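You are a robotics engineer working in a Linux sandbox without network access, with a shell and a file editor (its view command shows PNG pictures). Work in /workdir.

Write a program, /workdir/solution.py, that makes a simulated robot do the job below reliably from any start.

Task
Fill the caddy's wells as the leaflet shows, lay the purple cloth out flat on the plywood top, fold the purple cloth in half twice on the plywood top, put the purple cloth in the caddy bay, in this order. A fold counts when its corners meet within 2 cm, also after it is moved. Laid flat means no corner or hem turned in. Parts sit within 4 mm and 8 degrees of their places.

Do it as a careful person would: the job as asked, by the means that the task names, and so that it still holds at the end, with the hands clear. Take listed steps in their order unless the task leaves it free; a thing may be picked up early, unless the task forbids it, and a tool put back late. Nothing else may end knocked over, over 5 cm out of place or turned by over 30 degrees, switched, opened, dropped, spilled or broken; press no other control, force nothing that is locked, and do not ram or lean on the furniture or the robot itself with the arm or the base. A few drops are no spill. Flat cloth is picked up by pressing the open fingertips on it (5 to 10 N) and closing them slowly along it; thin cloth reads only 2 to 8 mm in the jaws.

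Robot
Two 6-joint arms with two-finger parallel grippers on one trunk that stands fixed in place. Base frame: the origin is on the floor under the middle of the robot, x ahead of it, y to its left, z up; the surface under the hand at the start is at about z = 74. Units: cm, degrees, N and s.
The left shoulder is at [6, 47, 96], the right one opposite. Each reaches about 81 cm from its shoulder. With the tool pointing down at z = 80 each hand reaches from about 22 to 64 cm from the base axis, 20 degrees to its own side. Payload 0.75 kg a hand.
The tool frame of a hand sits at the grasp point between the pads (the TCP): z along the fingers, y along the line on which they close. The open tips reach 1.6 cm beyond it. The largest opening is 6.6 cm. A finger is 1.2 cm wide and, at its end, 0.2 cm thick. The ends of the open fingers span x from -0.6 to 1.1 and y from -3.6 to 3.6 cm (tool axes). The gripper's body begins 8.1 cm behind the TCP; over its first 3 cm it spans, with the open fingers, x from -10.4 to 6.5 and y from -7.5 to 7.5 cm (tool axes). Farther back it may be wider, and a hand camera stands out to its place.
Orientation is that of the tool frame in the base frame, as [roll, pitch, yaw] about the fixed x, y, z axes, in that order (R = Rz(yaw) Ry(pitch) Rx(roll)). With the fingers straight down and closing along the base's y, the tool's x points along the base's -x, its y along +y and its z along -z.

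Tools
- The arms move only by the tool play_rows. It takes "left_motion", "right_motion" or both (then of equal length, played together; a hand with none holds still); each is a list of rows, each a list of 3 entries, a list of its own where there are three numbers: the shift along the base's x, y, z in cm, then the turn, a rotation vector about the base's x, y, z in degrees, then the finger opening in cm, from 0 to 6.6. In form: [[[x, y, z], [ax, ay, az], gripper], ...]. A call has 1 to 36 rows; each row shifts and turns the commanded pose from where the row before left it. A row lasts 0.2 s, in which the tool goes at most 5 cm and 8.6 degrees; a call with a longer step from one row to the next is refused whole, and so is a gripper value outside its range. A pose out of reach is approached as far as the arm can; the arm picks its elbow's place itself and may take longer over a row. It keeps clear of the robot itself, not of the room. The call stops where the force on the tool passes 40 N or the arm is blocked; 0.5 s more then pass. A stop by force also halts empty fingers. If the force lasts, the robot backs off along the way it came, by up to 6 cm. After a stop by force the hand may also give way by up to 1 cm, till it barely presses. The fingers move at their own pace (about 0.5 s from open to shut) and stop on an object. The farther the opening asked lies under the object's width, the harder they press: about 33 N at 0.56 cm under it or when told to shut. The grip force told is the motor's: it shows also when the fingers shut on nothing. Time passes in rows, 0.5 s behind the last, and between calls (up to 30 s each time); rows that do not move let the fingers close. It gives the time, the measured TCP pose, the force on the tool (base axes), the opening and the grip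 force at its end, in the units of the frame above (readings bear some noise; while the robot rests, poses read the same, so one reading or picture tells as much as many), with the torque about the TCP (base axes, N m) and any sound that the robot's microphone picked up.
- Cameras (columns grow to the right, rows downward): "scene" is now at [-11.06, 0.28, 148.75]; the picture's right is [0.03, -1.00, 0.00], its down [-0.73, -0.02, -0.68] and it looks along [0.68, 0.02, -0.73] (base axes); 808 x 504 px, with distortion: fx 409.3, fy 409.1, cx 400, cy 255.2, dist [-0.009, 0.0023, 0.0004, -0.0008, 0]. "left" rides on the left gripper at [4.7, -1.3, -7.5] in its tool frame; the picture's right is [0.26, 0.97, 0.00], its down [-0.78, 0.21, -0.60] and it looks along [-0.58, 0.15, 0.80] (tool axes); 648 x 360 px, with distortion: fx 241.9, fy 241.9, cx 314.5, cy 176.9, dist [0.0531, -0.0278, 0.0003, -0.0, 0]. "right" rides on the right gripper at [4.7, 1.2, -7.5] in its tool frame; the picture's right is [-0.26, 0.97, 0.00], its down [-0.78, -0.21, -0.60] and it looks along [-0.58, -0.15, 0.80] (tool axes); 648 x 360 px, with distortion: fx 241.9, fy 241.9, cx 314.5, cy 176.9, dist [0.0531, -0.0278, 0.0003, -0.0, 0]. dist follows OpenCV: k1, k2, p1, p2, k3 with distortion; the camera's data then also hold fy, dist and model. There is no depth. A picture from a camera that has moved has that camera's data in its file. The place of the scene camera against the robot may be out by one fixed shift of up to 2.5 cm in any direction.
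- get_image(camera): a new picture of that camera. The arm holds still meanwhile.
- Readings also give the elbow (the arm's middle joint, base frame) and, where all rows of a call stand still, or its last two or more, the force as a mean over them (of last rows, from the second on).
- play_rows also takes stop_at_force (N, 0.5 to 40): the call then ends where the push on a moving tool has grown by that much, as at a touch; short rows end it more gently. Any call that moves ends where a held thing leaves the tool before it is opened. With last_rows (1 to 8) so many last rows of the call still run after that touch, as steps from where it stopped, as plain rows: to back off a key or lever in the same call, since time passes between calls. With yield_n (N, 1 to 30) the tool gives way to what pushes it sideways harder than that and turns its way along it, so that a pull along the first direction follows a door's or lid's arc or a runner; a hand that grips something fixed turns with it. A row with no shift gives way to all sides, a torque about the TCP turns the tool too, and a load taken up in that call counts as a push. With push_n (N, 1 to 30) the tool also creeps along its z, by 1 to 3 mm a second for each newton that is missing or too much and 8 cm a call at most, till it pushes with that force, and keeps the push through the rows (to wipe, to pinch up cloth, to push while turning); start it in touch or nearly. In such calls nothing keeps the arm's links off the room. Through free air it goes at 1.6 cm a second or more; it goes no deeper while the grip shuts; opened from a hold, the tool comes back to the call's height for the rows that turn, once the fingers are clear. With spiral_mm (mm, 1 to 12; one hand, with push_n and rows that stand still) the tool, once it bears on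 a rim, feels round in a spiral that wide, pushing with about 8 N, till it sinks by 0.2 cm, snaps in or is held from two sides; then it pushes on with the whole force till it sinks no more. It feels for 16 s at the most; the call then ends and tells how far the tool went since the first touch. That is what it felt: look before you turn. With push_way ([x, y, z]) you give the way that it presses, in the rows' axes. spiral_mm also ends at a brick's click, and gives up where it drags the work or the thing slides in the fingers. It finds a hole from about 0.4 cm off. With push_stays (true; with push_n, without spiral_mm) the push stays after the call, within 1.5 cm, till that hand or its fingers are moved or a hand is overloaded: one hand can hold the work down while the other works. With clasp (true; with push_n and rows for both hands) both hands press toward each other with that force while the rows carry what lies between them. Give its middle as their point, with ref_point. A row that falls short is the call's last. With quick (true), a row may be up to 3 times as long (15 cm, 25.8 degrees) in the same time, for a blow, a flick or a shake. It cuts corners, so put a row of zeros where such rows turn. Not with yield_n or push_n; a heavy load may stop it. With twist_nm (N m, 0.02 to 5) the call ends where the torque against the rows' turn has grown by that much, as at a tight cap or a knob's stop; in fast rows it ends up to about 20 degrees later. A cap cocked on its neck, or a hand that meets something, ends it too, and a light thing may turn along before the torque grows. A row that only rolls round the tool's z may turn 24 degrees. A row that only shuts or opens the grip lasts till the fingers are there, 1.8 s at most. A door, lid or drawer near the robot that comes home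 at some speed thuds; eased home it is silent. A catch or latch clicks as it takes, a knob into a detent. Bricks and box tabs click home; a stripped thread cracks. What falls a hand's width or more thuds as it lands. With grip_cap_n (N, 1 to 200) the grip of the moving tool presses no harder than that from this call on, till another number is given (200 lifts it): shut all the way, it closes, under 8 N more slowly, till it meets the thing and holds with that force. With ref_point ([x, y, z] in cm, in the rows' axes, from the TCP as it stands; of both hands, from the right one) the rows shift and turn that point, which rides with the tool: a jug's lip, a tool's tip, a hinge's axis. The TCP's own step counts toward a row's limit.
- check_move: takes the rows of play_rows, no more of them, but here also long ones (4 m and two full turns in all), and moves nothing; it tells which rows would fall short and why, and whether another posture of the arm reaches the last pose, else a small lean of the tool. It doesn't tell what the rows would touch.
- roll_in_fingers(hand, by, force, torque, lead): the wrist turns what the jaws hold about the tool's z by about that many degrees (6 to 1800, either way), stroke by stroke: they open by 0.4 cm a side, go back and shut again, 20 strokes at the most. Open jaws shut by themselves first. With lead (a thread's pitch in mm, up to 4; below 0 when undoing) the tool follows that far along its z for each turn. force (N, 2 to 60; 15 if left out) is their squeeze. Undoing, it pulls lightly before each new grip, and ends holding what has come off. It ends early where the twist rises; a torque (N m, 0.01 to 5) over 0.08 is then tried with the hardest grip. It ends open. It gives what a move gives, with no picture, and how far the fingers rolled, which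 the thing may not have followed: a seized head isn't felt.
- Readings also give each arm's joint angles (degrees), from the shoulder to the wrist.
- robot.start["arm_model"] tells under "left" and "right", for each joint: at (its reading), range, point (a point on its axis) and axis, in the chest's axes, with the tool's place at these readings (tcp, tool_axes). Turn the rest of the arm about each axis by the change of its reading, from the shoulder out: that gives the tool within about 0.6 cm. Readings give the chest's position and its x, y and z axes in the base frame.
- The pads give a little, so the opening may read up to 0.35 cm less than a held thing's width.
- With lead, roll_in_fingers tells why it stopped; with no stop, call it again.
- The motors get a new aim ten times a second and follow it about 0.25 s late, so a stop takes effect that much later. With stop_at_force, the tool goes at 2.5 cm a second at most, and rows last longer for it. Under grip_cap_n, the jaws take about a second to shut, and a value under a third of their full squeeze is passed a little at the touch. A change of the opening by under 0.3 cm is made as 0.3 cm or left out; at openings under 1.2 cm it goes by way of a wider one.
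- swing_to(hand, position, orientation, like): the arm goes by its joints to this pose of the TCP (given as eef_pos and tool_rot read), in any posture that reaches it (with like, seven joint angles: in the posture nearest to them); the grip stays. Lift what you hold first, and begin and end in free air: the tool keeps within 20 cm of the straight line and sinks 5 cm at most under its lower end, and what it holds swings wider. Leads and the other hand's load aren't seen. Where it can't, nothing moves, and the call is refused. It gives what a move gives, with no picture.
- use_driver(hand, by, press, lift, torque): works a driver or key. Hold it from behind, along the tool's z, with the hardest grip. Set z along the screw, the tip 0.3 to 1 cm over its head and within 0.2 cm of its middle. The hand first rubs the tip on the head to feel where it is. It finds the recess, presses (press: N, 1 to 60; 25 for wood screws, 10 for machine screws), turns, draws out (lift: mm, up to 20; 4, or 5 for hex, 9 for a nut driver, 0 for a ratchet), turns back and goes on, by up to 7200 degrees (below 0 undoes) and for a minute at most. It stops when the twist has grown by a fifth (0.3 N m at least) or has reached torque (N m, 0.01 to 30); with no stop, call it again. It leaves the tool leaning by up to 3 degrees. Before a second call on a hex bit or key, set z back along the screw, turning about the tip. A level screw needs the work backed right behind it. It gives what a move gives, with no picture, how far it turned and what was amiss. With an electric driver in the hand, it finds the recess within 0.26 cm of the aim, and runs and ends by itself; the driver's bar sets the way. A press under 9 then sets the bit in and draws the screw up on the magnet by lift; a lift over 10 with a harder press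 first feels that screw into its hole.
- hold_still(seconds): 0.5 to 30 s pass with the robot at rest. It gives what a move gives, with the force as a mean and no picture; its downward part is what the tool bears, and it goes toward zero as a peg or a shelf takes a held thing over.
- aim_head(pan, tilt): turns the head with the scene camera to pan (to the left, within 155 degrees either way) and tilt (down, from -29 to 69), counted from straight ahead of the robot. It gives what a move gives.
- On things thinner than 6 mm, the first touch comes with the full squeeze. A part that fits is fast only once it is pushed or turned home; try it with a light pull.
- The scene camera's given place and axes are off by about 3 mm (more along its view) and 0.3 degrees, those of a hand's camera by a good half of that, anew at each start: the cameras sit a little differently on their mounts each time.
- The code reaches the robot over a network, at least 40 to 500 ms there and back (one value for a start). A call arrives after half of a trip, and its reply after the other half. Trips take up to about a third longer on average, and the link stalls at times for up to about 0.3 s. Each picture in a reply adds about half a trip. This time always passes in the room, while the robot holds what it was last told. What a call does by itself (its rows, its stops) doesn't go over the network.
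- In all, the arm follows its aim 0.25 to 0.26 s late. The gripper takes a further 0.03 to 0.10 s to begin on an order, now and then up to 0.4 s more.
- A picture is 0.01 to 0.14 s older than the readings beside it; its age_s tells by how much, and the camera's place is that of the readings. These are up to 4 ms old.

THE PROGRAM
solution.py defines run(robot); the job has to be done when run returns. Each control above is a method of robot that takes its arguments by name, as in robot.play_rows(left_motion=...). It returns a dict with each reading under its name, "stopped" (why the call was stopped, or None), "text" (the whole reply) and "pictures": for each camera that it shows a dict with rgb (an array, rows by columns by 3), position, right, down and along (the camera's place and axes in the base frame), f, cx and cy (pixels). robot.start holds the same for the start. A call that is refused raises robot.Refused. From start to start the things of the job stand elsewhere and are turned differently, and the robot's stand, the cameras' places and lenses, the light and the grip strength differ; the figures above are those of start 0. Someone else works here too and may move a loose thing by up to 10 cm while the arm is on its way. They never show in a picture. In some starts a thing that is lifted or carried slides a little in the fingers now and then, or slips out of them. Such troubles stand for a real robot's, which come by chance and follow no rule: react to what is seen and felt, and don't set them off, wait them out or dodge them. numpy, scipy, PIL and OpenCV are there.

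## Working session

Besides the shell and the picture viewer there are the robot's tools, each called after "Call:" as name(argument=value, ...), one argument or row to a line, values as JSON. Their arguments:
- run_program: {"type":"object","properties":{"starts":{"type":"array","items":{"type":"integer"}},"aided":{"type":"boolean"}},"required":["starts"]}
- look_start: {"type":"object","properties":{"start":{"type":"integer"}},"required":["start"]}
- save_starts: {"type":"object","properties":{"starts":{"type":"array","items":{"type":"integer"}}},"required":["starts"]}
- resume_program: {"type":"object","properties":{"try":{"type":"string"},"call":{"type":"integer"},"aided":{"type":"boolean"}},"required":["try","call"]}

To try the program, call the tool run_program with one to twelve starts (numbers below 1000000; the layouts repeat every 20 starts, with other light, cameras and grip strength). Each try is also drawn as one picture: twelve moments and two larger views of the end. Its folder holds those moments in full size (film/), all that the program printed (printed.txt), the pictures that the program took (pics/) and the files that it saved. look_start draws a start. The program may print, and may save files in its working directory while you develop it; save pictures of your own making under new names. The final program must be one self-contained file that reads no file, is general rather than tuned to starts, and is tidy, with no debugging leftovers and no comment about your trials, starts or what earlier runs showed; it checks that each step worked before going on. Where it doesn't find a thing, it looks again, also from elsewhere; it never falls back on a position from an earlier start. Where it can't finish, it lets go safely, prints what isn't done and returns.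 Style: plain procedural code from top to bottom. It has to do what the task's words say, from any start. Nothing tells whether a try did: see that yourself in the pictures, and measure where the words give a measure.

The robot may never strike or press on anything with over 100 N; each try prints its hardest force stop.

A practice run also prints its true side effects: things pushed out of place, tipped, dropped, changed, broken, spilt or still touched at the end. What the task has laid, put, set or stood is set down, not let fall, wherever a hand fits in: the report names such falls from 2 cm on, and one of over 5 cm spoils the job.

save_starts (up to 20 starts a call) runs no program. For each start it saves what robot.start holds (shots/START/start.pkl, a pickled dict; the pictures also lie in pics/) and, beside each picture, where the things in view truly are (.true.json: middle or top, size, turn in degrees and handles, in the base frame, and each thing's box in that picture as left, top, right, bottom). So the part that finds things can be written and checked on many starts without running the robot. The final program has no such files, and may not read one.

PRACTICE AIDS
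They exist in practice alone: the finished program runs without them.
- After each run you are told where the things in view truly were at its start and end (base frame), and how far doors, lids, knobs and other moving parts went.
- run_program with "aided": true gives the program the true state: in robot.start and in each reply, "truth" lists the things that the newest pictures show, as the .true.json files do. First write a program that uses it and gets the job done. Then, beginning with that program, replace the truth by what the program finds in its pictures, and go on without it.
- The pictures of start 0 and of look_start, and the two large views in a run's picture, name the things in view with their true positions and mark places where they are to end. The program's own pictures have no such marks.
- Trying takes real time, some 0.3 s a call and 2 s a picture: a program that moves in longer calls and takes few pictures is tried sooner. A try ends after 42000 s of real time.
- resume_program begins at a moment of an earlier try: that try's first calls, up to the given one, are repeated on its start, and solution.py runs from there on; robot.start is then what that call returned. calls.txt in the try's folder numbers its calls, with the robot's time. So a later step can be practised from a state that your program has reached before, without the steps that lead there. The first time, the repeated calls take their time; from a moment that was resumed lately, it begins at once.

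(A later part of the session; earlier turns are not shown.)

```bash
cd /workdir; cat src/fold.py src/main.py src/packet.py
```

```text
# --------------------------------------------------------- folding the cloth

# A cloth pinched on its line of symmetry hangs folded in half, and stays so when it is drawn out along the top.
HALF = CLOTH_SIDE / 2
SIDES = {"left": 1, "right": -1}
# The way of the fingertips in such a lay: how far short of its end, and how high.
LAYING = ((23.5, 16.6), (22.5, 14.3), (13, 11.6), (8, 7.6), (3.2, 3.5), (1.2, 1.9), (0, 0.9))
# A narrow pinch raises a single sharp ridge. A pressing hand tips forward, so the pinch is set a little beyond the middle.
PINCH_OPENING, PINCH_LEAD = 4.1, 0.15


def hem_pinches(job, middle, yaw):
    """For each hand the cost and the orientation of a pinch at the middle of the hem on its side."""
    return {hand: pinch_rot(job, hand, middle + direction(yaw + 90) * side * (HALF - 1.5), yaw + 90, (0, -8, 8, -16))
            for hand, side in SIDES.items()}


def place_cost(job, middle, yaw):
    corners = np.c_[box_corners(middle, yaw, (CLOTH_SIDE, CLOTH_SIDE)), [job["table"]] * 4]
    hem = np.linspace(corners[2], corners[3], 12)
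    return (sum(cost for cost, _ in hem_pinches(job, middle, yaw).values()) + 0.3 * abs(yaw)
            + 3 * max(0, near_edge(job) - corners[:, 0].min()) ** 2 + 0.5 * max(0, job["top"][:, 0].min() + 1 - corners[:, 0].min())
            + 20 * max(0, 1 - caddy_distance(job, hem).min()))


def folding_place(job):
    """The middle and yaw at which the flat cloth is best reached by both hands, with a little room for error, and its cost."""
    first = np.array([near_edge(job) - 1, caddy_point(job["caddy"], 0, CADDY_HALF[1], 0)[1]]) + HALF
    costs = {(x, y): place_cost(job, first + (x, y), 0) for x in range(-1, 11) for y in range(1, 8)}
    spots = [(np.mean([costs[x + dx, y + dy] for dx in (-1, 0, 1) for dy in (-1, 0, 1)]), x, y) for x in range(10) for y in range(2, 7)]
    _, x, y = min(spots)
    return first + (x, y), 0.0, costs[x, y]


def edge_along(points, axis, expected, across, span):
    """Where on an axis an edge lies, read within span of a place across it, from the points nearest to that; nan if it isn't seen."""
    off = np.abs(points[:, 1 - axis] - across)
    near = np.flatnonzero((np.abs(points[:, axis] - expected) < 2.0) & (off < span))
    return np.median(points[near[np.argsort(off[near])[:32]], axis]) if len(near) >= 8 else np.nan


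def hem_middle(job, hand, middle, yaw, rot):
    """The place for this hand's pinch, between the near and the far hem as its own camera sees them; None if it doesn't."""
    side = SIDES[hand]
    outline, seen, _ = close_outline(job, hand, middle + direction(yaw + 90) * (1.5 + side * 11.5), 28, rot)
    points = turned(outline[seen] - middle, -yaw)
    near, far = (edge_along(points, 0, end * (HALF - 0.3), side * 12, 16) for end in (-1, 1))
    hems = np.array([edge_along(points, 1, side * HALF, end * 6, 6) for end in (-1, 1)])
    note("hem", hand, near, far, hems, "width", far - near)
    if not (np.isfinite(far - near) and np.isfinite(hems).any()):
        return None
    return middle + turned([(near + far) / 2 + PINCH_LEAD, np.nanmean(hems) - side * (1.2 + 1.2 * abs(rot[2, 0]))], yaw)


def pinch_hems(job, middle, yaw, rots):
    """Pinch the middles of the left and the right hem. Gives the two places, or None."""
    spots = {hand: hem_middle(job, hand, middle, yaw, rots[hand]) for hand in ("right", "left")}
    if any(spot is None for spot in spots.values()):
        return None
    _spots(job, spots)  # DEV
    empty, places = list(HANDS), {}
    for force in (10, 16):
        touch_down(job, {hand: tip_pose(job, spots[hand], 0, rots[hand]) for hand in empty}, PINCH_OPENING, 0.12)
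        gather(job, empty, force)
        _flaps(job, "gathered 1", HANDS, yaw)  # DEV
        places |= {hand: (spots[hand] + fingertips(job, hand)[:2]) / 2 for hand in empty}
        lift_off(job, {hand: tip_pose(job, places[hand], 1.5, rots[hand]) for hand in empty})
        _flaps(job, "tent 1", HANDS, yaw)  # DEV
        empty = [hand for hand in HANDS if not holds_cloth(job, [hand])]
        if not empty:
            return places
    let_go(job, HANDS, np.zeros(2), FULL_OPEN)
    return None


def fold_once(job, middle, yaw):
    """Fold the flat cloth in half with both hands. Gives whether they held it to the end."""
    rots = {hand: rot for hand, (_, rot) in hem_pinches(job, middle, yaw).items()}
    spots = pinch_hems(job, middle, yaw, rots)
    held = spots is not None
    if held:
        line = spots["left"] - spots["right"]
        centre, half = (spots["left"] + spots["right"]) / 2, np.linalg.norm(line) / 2 + 0.15
        end = np.array([max(NEAREST_X + 1.5 + abs(rots["right"][2, 0]), near_edge(job) + 1.5), centre[1] + 1])
        stops = [(centre, heading(line), LAYING[0][1])] + [(end + [short, 0], 90, height) for short, height in LAYING]
        paths = {hand: [reaching_pose(job, hand, xy + side * half * direction(along), height, rot_z(along - heading(line)) @ rots[hand])
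                        for xy, along, height in stops] for hand, side in SIDES.items()}
        held = carry(job, {hand: path[:3] for hand, path in paths.items()}, step=2.8, rest=1)
        _flaps(job, "hang 1", HANDS, 0)  # DEV
        held = held and carry(job, {hand: path[3:] for hand, path in paths.items()}, step=2.2, rest=1)
        _flaps(job, "laid 1", HANDS, 0)  # DEV
        let_go(job, HANDS, 0.8 * direction(180), 2.0)
    park(job, "right")
    return held


# ------------------------------------------------------------ the whole job


def measures(box, least, most):
    note("measures", box and box[2])
    return box is not None and np.all(box[2] > least) and np.all(box[2] < most)


def fold_twice(job, middle, yaw):
    """Fold the flat cloth in half and, if its layers have come out even, once more. Gives its box then, or None."""
    _gaps(job, "flat")  # DEV
    strip = box_on_top(job) if fold_once(job, middle, yaw) else None
    _gaps(job, "fold1")  # DEV
    if strip: note('STRIP', box_from_above(job, strip)[0])  # DEV
    box = fold_again(job, strip) if measures(strip, (13.3, 28.3), (15.7, 30.9)) else None
    box = box and measured_box(job, box)[0]
    _gaps(job, "fold2")  # DEV
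    return box


def fold_and_stow(job):
    """Lay the cloth flat, fold it and put it in the bay, beginning anew where a step goes wrong. Gives what isn't done."""
    undone, box = "the cloth is not laid flat, folded and put in the bay", None
    for _ in range(6):
        park(job, "left")
        track_caddy(job, scene_look(job))
        quarters = 0
        if not measures(box, 12.5, 17.5):
            flat = lay_flat(job, folding_place(job))
            note("FLAT", flat)
            if flat is None:
                break
            undone, box, quarters = "the cloth is not folded and put in the bay", fold_twice(job, *flat), 2
        if measures(box, 12.5, 17.5):
            if put_in_bay(job, box, quarters):
                if not settle_in_bay(job, box[2]):
                    return "the folded cloth doesn't lie well in the bay"
                return None if measures(box, 13.3, 16.3) else "the corners of the cloth in the bay may not meet"
            undone, box = "the folded cloth is not in the bay", box_on_top(job)
    return undone


def do_job(job):
    """Gives what isn't done, or None."""
    move_together(job, {hand: [(PARK[hand], tool_rot(0))] for hand in HANDS}, step=4.8, turn=8)
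    if not find_caddy(job):
        return "nothing is done, for the caddy wasn't found"
    if job["robot"].truth: _shift(job)  # DEV
    for hand in HANDS:
        if not any(calibrate(job, hand) for _ in range(2)):
            return f"nothing is done, for the {hand} hand couldn't see the caddy"
        park(job, hand)
    if job["v"]["skip"]: job["seated"] = set(PARTS)  # DEV
    if not fill_wells(job):
        return "the cloth is untouched, and these parts are not in their wells: " + ", ".join(sorted(set(PARTS) - job["seated"]))
    park(job, "right")
    return fold_and_stow(job)


def run(robot):
    robot = _Spy(robot)  # DEV
    job = new_job(robot)
    job["v"] = _variant(job)  # DEV
    try:
        undone = do_job(job)
        for hand in HANDS:
            park(job, hand)
    except robot.Refused as refusal:
        undone = f"the job was broken off, for a move was refused ({refusal})"
    print("Not done: " + undone if undone else "Done.")
    note("END", undone); _gaps(job, "end")


# -------------------------------------- the second fold, and into the bay

# All layers of a folded cloth are held only by their faces, where they stand out over the top's left edge.
HEM_OVERHANG, JAWS_OUT, FACE_LEAN, FACE_OPENING = 2.0, 0.25, 75, 6.0
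# The upper half is laid so much longer than the lower, for it creeps back when the cloth is carried.
UPPER_LEAD = 0.35
# The way of the fingertips in the second fold: as shares of their reach from its line, along and up, and the tool's lean.
TURNING = ((0.8, 0.27, 50), (0.5, 0.55, 25), (0.0, 0.82, -5), (-0.5, 0.62, -35), (-0.88, 0.28, -45))
# How far right of the bay's middle the folded cloth's edge is seen when it lies in the middle.
SEEN_IN_BAY = 8.65


def folded_box(outline):
    """Middle, yaw (within 45 degrees) and the sides along x and y of the rectangle that fits the outline."""
    yaw = wrap(cv2.minAreaRect(outline.astype(np.float32))[2], 90)
    low, high = np.percentile(turned(outline, -yaw), [4, 96], axis=0)
    return turned((low + high) / 2, yaw), yaw, high - low


def fitted_box(points, box):
    """The box made to fit these points of its rim; a side that they don't show stays where it is."""
    middle, yaw, size = box

    def misses(values, scale):
        local = turned(points - middle, -yaw - values[4])
        gaps = np.c_[values[:2] - local, local - values[2:4]]
        ranked = np.sort(gaps, 1)
        return np.r_[ranked[:, 3] * (ranked[:, 2] < -1.0), 0.3 * scale * (values - np.r_[-size / 2, size / 2, 0])]

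    values = np.r_[-size / 2, size / 2, 0]
    for scale in (1.0, 0.3):
        values = least_squares(misses, values, args=(scale,), loss="cauchy", f_scale=scale).x
    return middle + turned((values[:2] + values[2:4]) / 2, yaw + values[4]), yaw + values[4], values[2:4] - values[:2]


def box_from_above(job, box, azimuth=0):
    """The box of the folded cloth as the left hand's camera sees it, or None; and the picture. Of a strip it sees the open side."""
    outline, seen, cam = close_outline(job, "left", box[0] + [5.0 if box[2][1] > 22 else -0.5, 0], 33, tool_rot(azimuth))
    if seen.sum() < 60:
        return None, cam
    if seen.mean() > 0.9:
        box = folded_box(outline)
    box = fitted_box(outline[seen], box)
    note("box", box, seen.mean())
    return box, cam


def box_on_top(job):
    """The box of the folded cloth as the head sees it, or None."""
    outline = look_at_cloth(job)
    return None if outline is None else folded_box(outline)


def measured_box(job, expected):
    """The box from above and the picture; where the cloth doesn't lie as expected, the head looks for it first."""
    box, cam = box_from_above(job, expected)
    if box is None or np.abs(box[2] - expected[2]).max() > 2 or np.linalg.norm(box[0] - expected[0]) > 4:
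        box = box_on_top(job)
        note("LOOK AGAIN", expected, box)
        if box is not None:
            box, cam = box_from_above(job, box)
    return box, cam


def edge_place(job, box):
    """The place on the top's left edge where the folded cloth is pushed over it."""
    x = max(box[0][0], 35.0, near_edge(job) + 10)
    return np.array([x, left_edge(job, x)])


def hang_over_edge(job, box, quarters, overhang):
    """Turn the folded cloth by so many quarter turns and push its left end over the top's edge. Gives its box there and the edge's y, or None."""
    length, (x, edge) = box[2][1], edge_place(job, box)
    for count in range(-quarters, 4):
        (middle, yaw, size), turns_left = box, max(-count, 0)
        swing, end = 100 * (turns_left > 0), np.array([x, edge + overhang - 7 - 6 * turns_left])
        shove(job, middle + turned([0, length / 2 - 7], yaw + swing), yaw, swing - yaw, end)
        box, cam = measured_box(job, (end + [0, 7 - length / 2], 0.0, size))
        if box is None or abs(box[2][1] - length) > 4:
            return None
        middle, yaw, size = box
        if turns_left:
            _gaps(job, "turned")  # DEV
            continue
        box = (middle + turned([0, (length - size[1]) / 2], yaw), yaw, np.array([size[0], length]))
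        edge = edge_in_hand(job, cam, middle[0], 9.5)
        note("overhang", box[0][1] + length / 2 - edge, yaw, "seen", middle[1] + size[1] / 2 - edge); _gaps(job, "shoved")
        if abs(box[0][1] + length / 2 - edge - overhang) < 0.37 + 0.11 * count and abs(yaw) < 4 + count:
            return box, edge
    return None


def face_pose(job, xy, height, yaw, lean, slant):
    """The pose with the fingertips at this place, pointing down and to the right by lean and away from the robot by slant."""
    rot = rot_z(yaw) @ rot_x(-lean) @ tool_rot(0, slant)
    return at_height(xy, job["table"] + height) - rot @ TIP, rot


def below_rim(job, spot, gap, height, yaw, lean, slant):
    """The pose with the lower of the open fingertips this far outside the top's edge, and this high."""
    pos, rot = face_pose(job, spot + [0, gap + 0.5 * abs(math.sin(math.radians(slant)))], height, yaw, lean, slant)
    return pos - rot[:, 1] * FACE_OPENING / 2, rot


def grip_faces(job, spot, *attitude):
    """Shut the left hand on the cloth that stands out at this spot of the edge, the lower finger rising along the top's side."""
    cross_to(job, "left", below_rim(job, spot, 4, 2.5, *attitude), FACE_OPENING)
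    move(job, "left", [below_rim(job, spot, 4, -2.3, *attitude)], step=2.5)
    arrive(job, {"left": below_rim(job, spot, 1.2, -2.3, *attitude)}, 0.25, 2, step=1.5)
    low = below_rim(job, spot, JAWS_OUT, -1.9, *attitude)
    move(job, "left", [low], step=0.6, rest=1)
    _flaps(job, "open", ["left"], attitude[0], True)  # DEV
    drift = face_pose(job, spot + [0, JAWS_OUT], 0.4, *attitude)[0] - low[0]
    play(job, "left", [(drift / 5, np.zeros(3), grip) for grip in (5.0, 4.0, 3.0, 2.0, 1.0)] + still_rows(0, 2), grip_cap_n=200)
    _flaps(job, "shut", ["left"], attitude[0], True)  # DEV
    return THINNEST_HOLD < job["left"]["opening"] < 2.0


def easiest(job, choices, poses_of):
    """The choice whose poses are least awkward for the left hand; each choice begins with its own cost."""
    costs = [choice[0] + sum(max(awkwardness(job, "left", pose, 1.0) - 5, 0) for pose in poses_of(*choice[1:])) for choice in choices]
    note("easiest", min(costs), choices[int(np.argmin(costs))])
    return choices[int(np.argmin(costs))][1:]


def release_faces(job, way):
    """Open the fingers a little and draw them off the cloth along way, level at first."""
    set_grip(job, "left", job["left"]["opening"] + 1.3)
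    pose = aimed_pose(job, "left")
    move(job, "left", [(pose[0] + at_height(way * far, high), pose[1]) for far, high in ((1.5, 0.5), (3.0, 2.5), (3.0, 8))], step=1.5)


def take_by_faces(job, box, quarters, overhang, across, slants):
    """Push the folded cloth over the edge and grip it there, so far across from its middle line. Gives its box and the hand's slant, or None."""
    for turns in (quarters, 0, 0):
        placed = hang_over_edge(job, box, turns, overhang)
        if placed is None:
            return None
        box, edge = placed
        along, line = direction(box[1] + 90), box[0] + turned([across, 0], box[1])
        spot = line + along * (edge - line[1]) / along[1]
        choices = [(0.3 * abs(lean - FACE_LEAN) + 0.1 * slant, lean, slant) for lean in range(45, 81, 5) for slant in slants]
        lean, slant = easiest(job, choices, lambda lean, slant: [below_rim(job, spot, 4, -2.3, box[1], lean, slant)])
        if grip_faces(job, spot, box[1], lean, slant):
            return box, slant
        release_faces(job, along)
    return None


def resting_corner(job, middle, yaw):
    """Where the head sees the far corner of the strip's right end, in the strip's axes."""
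    outline = outline_of(scene_look(job), job["table"] + 0.2)
    points = np.zeros((0, 2)) if outline is None else turned(outline - middle, -yaw)
    return np.array([edge_along(points, 0, HALF / 2, 4 - HALF, 3), edge_along(points, 1, -HALF, 3.5, 3)])


def fold_again(job, box):
    """Turn the strip's left half over onto its right half. Gives the box where it should then lie, or None."""
    taken = take_by_faces(job, box, 0, HEM_OVERHANG, 1.0, (0, 10, 20))
    if taken is None:
        return None
    (middle, yaw, size), slant = taken
    along, tips = direction(yaw + 90), fingertips(job, "left")[:2]
    reach = (tips - middle) @ along
    line, corner = tips - reach * along, resting_corner(job, middle, yaw)
    arc = [face_pose(job, line + along * far * reach, high * reach, yaw, lean, slant) for far, high, lean in TURNING]
    carry(job, {"left": arc[:3]}, step=2.2, rest=1)
    drift = turned(np.nan_to_num(resting_corner(job, middle, yaw) - corner), yaw)
    note("DRIFT", drift); _flaps(job, "arc 2", ["left"], yaw)
    held = carry(job, {"left": [(pos + at_height(drift, 0), rot) for pos, rot in arc[3:]]}, step=2.2)
    arrive(job, {"left": face_pose(job, line + drift - along * (reach + UPPER_LEAD), 1.5, yaw, TURNING[-1][2], slant)}, 0.25, 2, step=1.5)
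    _flaps(job, "laid 2", ["left"], yaw, True)  # DEV
    release_faces(job, -along)
    return (middle + drift - along * HALF / 2, yaw, np.array([size[0], HALF])) if held else None


def bay_middle(job):
    return caddy_point(job["caddy"], (BAY_END + WALL - CADDY_HALF[0]) / 2, 0, 0)[:2]


def leaning_pose(job, xy, height, yaw, lean, slant):
    """A face pose that leans more where the arm's reach demands it."""
    poses = [face_pose(job, xy, height, yaw, more, slant) for more in range(lean, 88, 3)]
    return max(poses, key=lambda pose: min(joint_margin(joints_at(job, "left", *pose)), 1))


def bay_path(job, grip, short, slant):
    """The poses in which the hanging cloth is set down at the bay's right side and laid back; grip is where it is held, from its middle."""
    yaw, hanging = job["caddy"]["yaw"], HALF / 2 + grip[1] - 0.5
    end = bay_middle(job) + turned(grip + [0, short - 1.0], yaw)
    stops = ((12, hanging + 5.5, 12), (12, hanging + 1.2, 12), (7, hanging - 1.5, 20), (3.5, hanging - 4.5, 28), (1, 4.5 + 0.3 * short, 36), (0, 2.0 + 0.5 * short, 42))
    return [leaning_pose(job, end - direction(yaw + 90) * far, high, yaw, lean, slant) for far, high, lean in stops]


def put_in_bay(job, box, quarters):
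    """Take the folded cloth by its open end, so many quarter turns from the left, and lay it in the bay. Gives whether the hand held it."""
    overhang, across = HEM_OVERHANG + 0.2, -1.8
    spot, grip = edge_place(job, box) + [across, 0], np.array([across, box[2][1] / 2 - overhang + JAWS_OUT])
    choices = [(0.1 * abs(slant) + 3 * short + 0.1 * math.degrees(math.asin(-bay_path(job, grip, short, slant)[1][1][1, 2])), short, slant)
               for short in (0, 1, 2, 3) for slant in range(-20, 41, 10)]
    short, slant = easiest(job, choices, lambda *choice: bay_path(job, grip, *choice) + [below_rim(job, spot, 4, -2.3, 0, 50, choice[1])])
    taken = take_by_faces(job, box, quarters, overhang, across, [slant])
    if taken is None:
        return False
    (middle, yaw, _), _ = taken
    along, spot = direction(yaw + 90), fingertips(job, "left")[:2]
    note("grip", grip, turned(spot - middle, -yaw), short, slant)
    track_caddy(job, scene_look(job))
    path = [face_pose(job, spot - along * far, high, yaw, lean, slant) for far, high, lean in ((1.75, 5, 45), (6, 11.5, 22), (12, 18, 12))]
    laying = bay_path(job, turned(spot - middle, -yaw), short, slant)
    halfway = leaning_pose(job, np.mean([path[-1][0], laying[0][0]], 0)[:2], 18, yaw, 12, slant)
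    held = carry(job, {"left": path + [halfway, laying[0]]}, step=3, rest=2)
    _flaps(job, "hung 3", ["left"], 0, True)  # DEV
    held = held and carry(job, {"left": laying[1:3]}, step=1.4, rest=1)
    _flaps(job, "landed 3", ["left"], 0, True)  # DEV
    held = held and carry(job, {"left": laying[3:]}, step=1.6, rest=2)
    _flaps(job, "laid 3", ["left"], 0, True)  # DEV
    release_faces(job, 0.6 * along)
    return held


def settle_in_bay(job, size):
    """Draw the folded cloth off the bay's left wall if it lies on that. Gives whether it then lies in the bay."""
    for tries_left in (2, 1, 0):
        box, _ = box_from_above(job, (bay_middle(job), job["caddy"]["yaw"], size), -90)
        if box is None:
            return False
        right = box[0] - turned([0, box[2][1] / 2], box[1])
        offset = turned(right - bay_middle(job), -job["caddy"]["yaw"]) + [0, SEEN_IN_BAY]
        note("in bay", offset, box); _gaps(job, "bay")
        if not (tries_left and 1.2 < offset[1] < 8):
            break
        park(job, "left")
        way = direction(job["caddy"]["yaw"] - 90)
        slide(job, right - 2.5 * way, right + (offset[1] - 2.5) * way, "right", 1.3)
        park(job, "right")
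    return np.abs(offset).max() < 2.3 and box[2].max() < 18.5
```

```bash
cd /workdir; cat src/clothsee.py src/dev.py; cat exp_k6.py tmp/exp_k6s.py exp_q0.py exp_q3.py
```

```text
# -------------------------------------------------------- seeing the cloth

CLOTH_SIDE = 30.0


def neutral_of(cam):
    """The camera's colour cast, read from the grey things in the picture."""
    values = tints(cam, 0)[::3, ::3].reshape(-1, 2)
    neutral = np.zeros(2)
    for width in (0.2, 0.12, 0.08):
        near = values[np.linalg.norm(values - neutral, axis=1) < width]
        if len(near) > 100:
            neutral = np.median(near, 0)
    return neutral.astype(np.float32)


def purple_mask(cam):
    """The pixels of the largest purple thing in the picture."""
    red, blue = np.moveaxis(tints(cam, neutral_of(cam)), 2, 0)
    loose = cv2.morphologyEx(((blue > 0.08) & (red > 0.03)).astype(np.uint8), cv2.MORPH_OPEN, np.ones((2, 2), np.uint8))
    loose = np.roll(loose, (-1, -1), (0, 1)) | loose
    loose &= ((blue > 0.08) & (red > 0.03))
    count, labels = cv2.connectedComponents(cv2.morphologyEx(loose, cv2.MORPH_CLOSE, np.ones((3, 3), np.uint8)))
    sure = np.bincount(labels[(blue > 0.3) & (red > 0.14) & (red < blue + 0.15)], minlength=count)
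    sure[0] = 0
    return ndimage.binary_fill_holes((sure > max(40, 0.15 * sure.max()))[labels]).astype(np.uint8)


def outline_of(cam, z):
    """The cloth's outline on the level plane z: points 0.25 cm apart, anticlockwise; None if it isn't in view."""
    smooth = cv2.GaussianBlur(cv2.resize(purple_mask(cam) * 255, None, fx=3, fy=3, interpolation=cv2.INTER_LINEAR), (0, 0), 1.2)
    contours, _ = cv2.findContours((smooth > 110).astype(np.uint8), cv2.RETR_EXTERNAL, cv2.CHAIN_APPROX_NONE)
    if not contours:
        return None
    points = on_plane(cam, (max(contours, key=cv2.contourArea)[:, 0] - 1) / 3, z)[:, :2]
    if cv2.contourArea(points.astype(np.float32), True) < 0:
        points = points[::-1]
    points = ndimage.gaussian_filter1d(points, 1.5, axis=0, mode="wrap")
    along = np.r_[0, np.cumsum(np.linalg.norm(np.roll(points, -1, 0) - points, axis=1))]
    steps = np.arange(0, along[-1], 0.25)
    return np.stack([np.interp(steps, along[:-1], points[:, k], period=along[-1]) for k in (0, 1)], 1)


def area_of(outline):
    return cv2.contourArea(outline.astype(np.float32))


def middle_of(outline):
    moments = cv2.moments(outline.astype(np.float32))
    return np.array([moments["m10"], moments["m01"]]) / max(moments["m00"], 1e-6)


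def tips_of(outline, arm=3.5, bluntest=142):
    """The outline's outward corners: place, opening angle and the direction into the cloth."""
    span = int(arm / 0.25)
    ahead, behind = np.roll(outline, -span, 0) - outline, np.roll(outline, span, 0) - outline
    angle = np.degrees(np.arctan2(ahead[:, 0] * behind[:, 1] - ahead[:, 1] * behind[:, 0], np.sum(ahead * behind, 1))) % 360
    found = np.flatnonzero((angle == ndimage.minimum_filter1d(angle, span + 1, mode="wrap")) & (angle < bluntest))
    return [{"xy": outline[k], "angle": float(angle[k]), "inward": heading(ahead[k]) + angle[k] / 2, "index": int(k)}
            for k in found]


def squares_for(outline, seen):
    """Where the cloth would lie with its flaps opened, as middles and yaws: the likeliest first, then those nearly as likely."""
    tangent = np.roll(outline, -4, 0) - np.roll(outline, 4, 0)
    tangent /= np.maximum(np.linalg.norm(tangent, axis=1, keepdims=True), 1e-6)
    half, found = CLOTH_SIDE / 2, []
    for yaw in np.arange(-45, 45, 1.0):
        points, along = turned(outline, -yaw), np.abs(turned(tangent, -yaw))
        choices = []
        for values, slant in zip(points.T, along.T):
            shifts = np.array([values.min() + half, values.max() - half])[:, None] + np.outer([1, -1], np.arange(-0.2, 1.5, 0.1))
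            beyond = np.abs(values - shifts[..., None]) - half
            on_hems = 0.25 * np.sum(np.exp(-(beyond / 0.7) ** 2) * (slant < 0.3) * seen - np.clip(beyond - 0.8, 0, 3), -1)
            choices.append([(merits.max(), tried[np.argmax(merits)]) for merits, tried in zip(on_hems, shifts)])
        found += [(a + b, yaw, x, y) for a, x in choices[0] for b, y in choices[1]]
    found.sort(reverse=True)
    return [(turned([x, y], yaw), yaw) for score, yaw, x, y in found
            if score > found[0][0] - 5 and not 0 < abs(wrap(yaw - found[0][1], 90)) < 5]


def normals_of(outline, span=12):
    ahead = np.roll(outline, -span, 0) - np.roll(outline, span, 0)
    return turned(ahead / np.maximum(np.linalg.norm(ahead, axis=1, keepdims=True), 1e-6), -90)


def lacks_of(outline, middle, yaw):
    """How far each point of the outline has to move outward to get to this square's hems."""
    points, normals = turned(outline - middle, -yaw), turned(normals_of(outline), -yaw)
    return np.maximum(np.min((CLOTH_SIDE / 2 - np.sign(normals) * points) / np.maximum(np.abs(normals), 1e-3), 1), 0)


def depths_in(outline, points):
    contour = outline.astype(np.float32)
    return np.array([cv2.pointPolygonTest(contour, (float(x), float(y)), True) for x, y in points])


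def look_at_cloth(job):
    """The cloth's outline as the head sees it with the hands out of the way; None if it isn't found."""
    rot = tool_rot(np.clip(heading(-aimed_pose(job, "left")[1][:, 0]), -60, 60))
    cross_to(job, "left", (PARK["left"] + [4, 0, -2], rot), rest=2)
    resync(job, ["left"])
    cam = scene_look(job)
    return outline_of(cam, job["table"] + 0.2)


def close_outline(job, hand, target, distance, rot):
    """The cloth's outline in the hand's camera, which looks at target; which of its points are true edges; and the picture."""
    poses = [viewing_pose(job, hand, at_height(target, job["table"]), distance, tool_rot(heading(-rot[:, 0]), tilt))
             for tilt in sorted(range(-30, 41, 5), key=abs)]
    cross_to(job, hand, max(poses, key=lambda pose: min(joint_margin(joints_at(job, hand, *pose)), 2)), FULL_OPEN, rest=2)
    resync(job, [hand])
    return outline_in_hand(job, hand)


def outline_in_hand(job, hand):
    cam = hand_look(job, hand)
    outline = outline_of(cam, job["table"] + 0.2)
    if outline is None:
        return np.zeros((0, 2)), np.zeros(0, bool), cam
    cam["hidden"] = cv2.dilate(cam["hidden"], np.ones((7, 7), np.uint8))
    seen = visible(cam, project(cam, np.c_[outline, np.full(len(outline), job["table"] + 0.2)]))
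    return outline, ndimage.minimum_filter1d(seen, 5, mode="wrap"), cam


def edge_in_hand(job, cam, x, covered):
    """The y of the top's left edge at x, as this picture shows it to both sides of the cloth, which may cover so much of each."""
    expected, offsets = left_edge(job, x), np.arange(-3, 3.01, 0.1)
    places = lattice(x + np.r_[-13:-covered:0.3, covered:16:0.3], expected + offsets, [job["table"]])
    pixels = project(cam, places).reshape(-1, len(offsets), 2)
    pixels = pixels[visible(cam, pixels).all(1)]
    if len(pixels) < 8:
        note("edge unseen")
        return expected
    woodiness = np.median(sample(tints(cam, 0), pixels) @ unit(WOOD_TINT), 0)
    fall = -ndimage.gaussian_filter1d(woodiness, 2, order=1)[10:-10]
    note("edge", offsets[10 + np.argmax(fall)], fall.max(), len(pixels))
    return expected + offsets[10 + np.argmax(fall)] * (fall.max() > 0.012)


# DEV-ONLY
import pickle as _pickle, time as _time
_REC = []
_T0 = _time.time()
_LOG = [None]
DEV_LIMIT = 380


def note(*a):
    if _LOG[0] is None:
        _LOG[0] = open('log.txt', 'a')
    t = _REC[-1]['t'] if _REC else 0
    print('[%d %.0f %.0f]' % (len([r for r in _REC if r['name'] != 'start']), t, _time.time() - _T0),
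          *[np.round(x, 2).tolist() if isinstance(x, (np.ndarray, float, np.floating)) else x for x in a], file=_LOG[0], flush=True)


class _Spy:
    def __init__(self, robot):
        self._r = robot
        self.start = robot.start
        self.Refused = robot.Refused
        self.truth = {}
        self._f = open('rec.pkl', 'wb')
        self._keep('start', {}, robot.start)

    def _keep(self, name, k, r):
        d = {a: b for a, b in r.items() if a != 'pictures'}
        d['pictures'] = {c: {a: b for a, b in p.items() if a != 'rgb'} for c, p in (r.get('pictures') or {}).items()}
        rec = dict(name=name, args=k, reply=d, t=r.get('t', _REC[-1]['t'] if _REC else 0), real=_time.time() - _T0)
        for t in r.get('truth') or []:
            self.truth[t['name']] = t
        _REC.append(rec)
        _pickle.dump(rec, self._f)
        self._f.flush()

    def __getattr__(self, name):
        fn = getattr(self._r, name)

        def call(**k):
            r = fn(**k)
            self._keep(name, k, r)
            return r
        return call


_NAMES = {'tin': 'wax tin', 'blue': 'pocket lube can', 'green': 'tyre sealant bottle', 'red': 'chrome polish bottle', 'teal': 'visor spray bottle', 'orange': 'touch-up paint bottle', 'white': 'spare bulb case'}


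def _shift(job):
    if 'shift' not in job:
        T = job['robot'].truth
        if 'care kit caddy' not in T: return np.zeros(3)
        job['shift'] = job['caddy']['pos'] - at_height(T['care kit caddy']['centre'], 74)
    return job['shift']


def part_error(job, name, pos, rot):
    t = job['robot'].truth.get(_NAMES[name])
    if not t: return None
    return (pos + rot[:, 2] * PARTS[name][-1][2] / 2 - _shift(job) - t['centre']).round(2).tolist(), t['tilt'], round(wrap(heading(rot[:, 0]) - t['yaw'] - 90, part_symmetry(name) or 1e-3))


def well_error(job, name):
    T = job['robot'].truth
    if _NAMES[name] not in T or 'care kit caddy' not in T: return None
    t, c = T[_NAMES[name]], T['care kit caddy']
    local = rot_z(-c['yaw'] - 90) @ (np.array(t['centre']) - c['centre']) - [*WELLS[name][0], PARTS[name][-1][2] / 2 - 1.1]
    return local.round(2).tolist(), t['tilt'], round(wrap(t['yaw'] - c['yaw'], part_symmetry(name) or 1e-3)), 'caddy', c['centre'][:2], c['yaw']


_LAYOUTS = {0: [45.9, 27.6], 1: [45.6, 29.3], 2: [45.5, 37.0], 3: [39.1, 26.7], 4: [45.1, 33.6], 5: [37.9, 32.3], 6: [42.4, 11.0], 7: [36.8, 22.0], 8: [52.5, 27.5], 9: [46.6, 23.2], 10: [47.3, 30.5], 11: [46.6, 36.1], 12: [46.9, 21.9], 13: [53.2, 22.3], 14: [48.6, 28.3], 15: [36.0, 13.9], 16: [48.1, 30.4], 17: [47.9, 20.8], 18: [43.3, 26.2], 19: [51.8, 28.7]}


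def _layout(job):
    t = job['robot'].truth.get('purple cloth')
    return min(_LAYOUTS, key=lambda k: np.linalg.norm(np.subtract(_LAYOUTS[k], t['centre'][:2]))) if t else 0


def _corners(job):
    t = job['robot'].truth.get('purple cloth')
    return None if not t else np.array(t['own_corners']) + _shift(job)


def _see(job, share, span, idle):
    c = _corners(job)
    if c is None: return note('SEE', share, span, idle)
    t = job['robot'].truth['purple cloth']
    note('SEE', share, span, idle, 'open', t['lies_open'], 'top', t['top_z'], c.round(1), 'sides', np.linalg.norm(c - np.roll(c, 1, 0), axis=1).round(1))


def _spots(job, spots):
    c = _corners(job)
    if c is None: return
    for h, s in spots.items():
        d = np.linalg.norm(c[:, :2] - s, axis=1)
        note('SPOT', h, s, 'to corners', d.round(2))


def _gaps(job, tag):
    c = _corners(job)
    if c is None: return
    note('GAPS', tag, [round(float(np.linalg.norm(c[i] - c[j])), 1) for i, j in ((0, 1), (2, 3), (0, 3), (1, 2), (0, 2), (1, 3))], c.round(1), 'top', job['robot'].truth['purple cloth']['top_z'])


def _peek(job, tag, hands=()):
    for h in hands: hand_look(job, h)
    scene_look(job)
    _gaps(job, tag)
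    note('PEEK', tag, [(h, fingertips(job, h).round(1).tolist(), job[h]['opening']) for h in HANDS])


def _closeups(job, hand, xy, yaw, tag):
    rot = pinch_rot(job, hand, xy, yaw, range(0, 360, 15))[1]
    close_outline(job, hand, xy, 22, rot)
    _gaps(job, tag)


def _flaps(job, tag, hands, yaw, look=False):
    if look:
        for h in hands: hand_look(job, h)
        scene_look(job)
    c = _corners(job)
    if c is None: return
    for h in hands:
        tip = fingertips(job, h)
        local = np.c_[turned(c[:, :2] - tip[:2], -yaw), c[:, 2] - 74.1]
        near = np.argsort(np.linalg.norm(local[:, :2], axis=1))[:2] if len(hands) > 1 else range(4)
        note('FLAPS', tag, h, 'tip', tip.round(1), 'hold', job[h]['opening'], ' '.join('%s%s' % ('ABCD'[k], local[k].round(1).tolist()) for k in sorted(near)), 'top', job['robot'].truth['purple cloth']['top_z'])


def _corner_truth(job, xy):
    c = _corners(job)
    if c is None: return
    k = np.argmin(np.linalg.norm(c[:, :2] - xy, axis=1))
    note('   true', 'ABCD'[k], 'off %.2f high %.1f' % (np.linalg.norm(c[k, :2] - xy), c[k, 2] - 74.1), c[k, :2] - xy)


def _curling(job, edge):
    hand_look(job, 'left')
    c = _corners(job)
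    pos, rot = tool_pose(job, 'left')
    outer = pos + rot @ (TIP + [0, job['left']['opening'] / 2, 0])
    note('CURLING outer', outer - [0, edge, 74], 'force', job['left']['force'], 'corner', c is not None and c[np.argmax(c[:, 1])] - [outer[0], edge, 74.1],
         'edge err', job['robot'].truth and edge - _shift(job)[1] - job['robot'].truth.get('plywood top', {'top': [0, np.nan]})['top'][1] - 65)


DEV_LIMIT = 950


def _variant(job):
    note('LAYOUT', _layout(job))
    return dict(skip=False)


DEV_LIMIT = 950


def _variant(job):
    note('LAYOUT', _layout(job))
    return dict(skip=True)


import base64 as _b64


def _truth(job, k):
    scene_look(job)
    return _corners(job)


def _report(job, tag):
    c = _truth(job, 0)
    S = [np.linalg.norm(c[i] - c[(i + 1) % 4]) for i in range(4)]
    note('STATE', tag, c.round(2), 'sides', np.round(S, 1), 'diag', np.linalg.norm(c[0, :2] - c[2, :2]), np.linalg.norm(c[1, :2] - c[3, :2]), 'tip', fingertips(job, 'left'), job['left']['opening'], job['left']['force'])
    return c


def _nominal(c, k):
    """true place of corner k if flat, from its two neighbours"""
    a, b = c[(k + 1) % 4, :2], c[(k + 3) % 4, :2]
    m = (a + b) / 2
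    out = turned(unit(a - b), 90)
    out *= np.sign(out @ (c[k, :2] - m))
    return m + out * math.sqrt(max(29.4 ** 2 - (np.linalg.norm(a - b) / 2) ** 2, 1)), heading(-out)


def _views(job, xy, azimuths, tilt=-12, high=3.5):
    for az in azimuths:
        pose = tip_pose(job, xy + direction(az) * 1.5, high, tool_rot(az, tilt))
        if joint_margin(joints_at(job, 'left', *pose)) < 0:
            pose = reaching_pose(job, 'left', xy + direction(az) * 1.5, high, tool_rot(az, 0))
        cross_to(job, 'left', pose, FULL_OPEN, rest=2)
        hand_look(job, 'left')
        note('VIEW', az)


def _resumed(robot):
    robot = _Spy(robot)
    r = dict(robot.hold_still(seconds=0.5))
    if '_JOB' in globals():
        job = _pickle.loads(_b64.b64decode(_JOB))
        job['robot'] = robot
        take_readings(job, r)
        for hand in HANDS:
            forget_command(job, hand)
            job[hand]['grip'] = round(job[hand]['opening'], 1)
        return job
    r['pictures'] = {h: robot.get_image(camera=h)['pictures'][h] for h in HANDS}
    robot.start = r
    job = new_job(robot)
    job['left']['grip'] = round(job['left']['opening'], 1)
    move_together(job, {hand: [(PARK[hand], tool_rot(0))] for hand in HANDS}, step=4.8, turn=8)
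    find_caddy(job)
    _shift(job)
    for hand in HANDS:
        calibrate(job, hand)
        park(job, hand)
    _pickle.dump({k: v for k, v in job.items() if k != 'robot'}, open('job.pkl', 'wb'))
    return job


DEV_LIMIT = 900


def run(robot):
    job = _resumed(robot)
    job['seated'] = set(PARTS)
    flat = lay_flat(job, folding_place(job))
    note('FLAT', flat)
    _gaps(job, 'flat')
```

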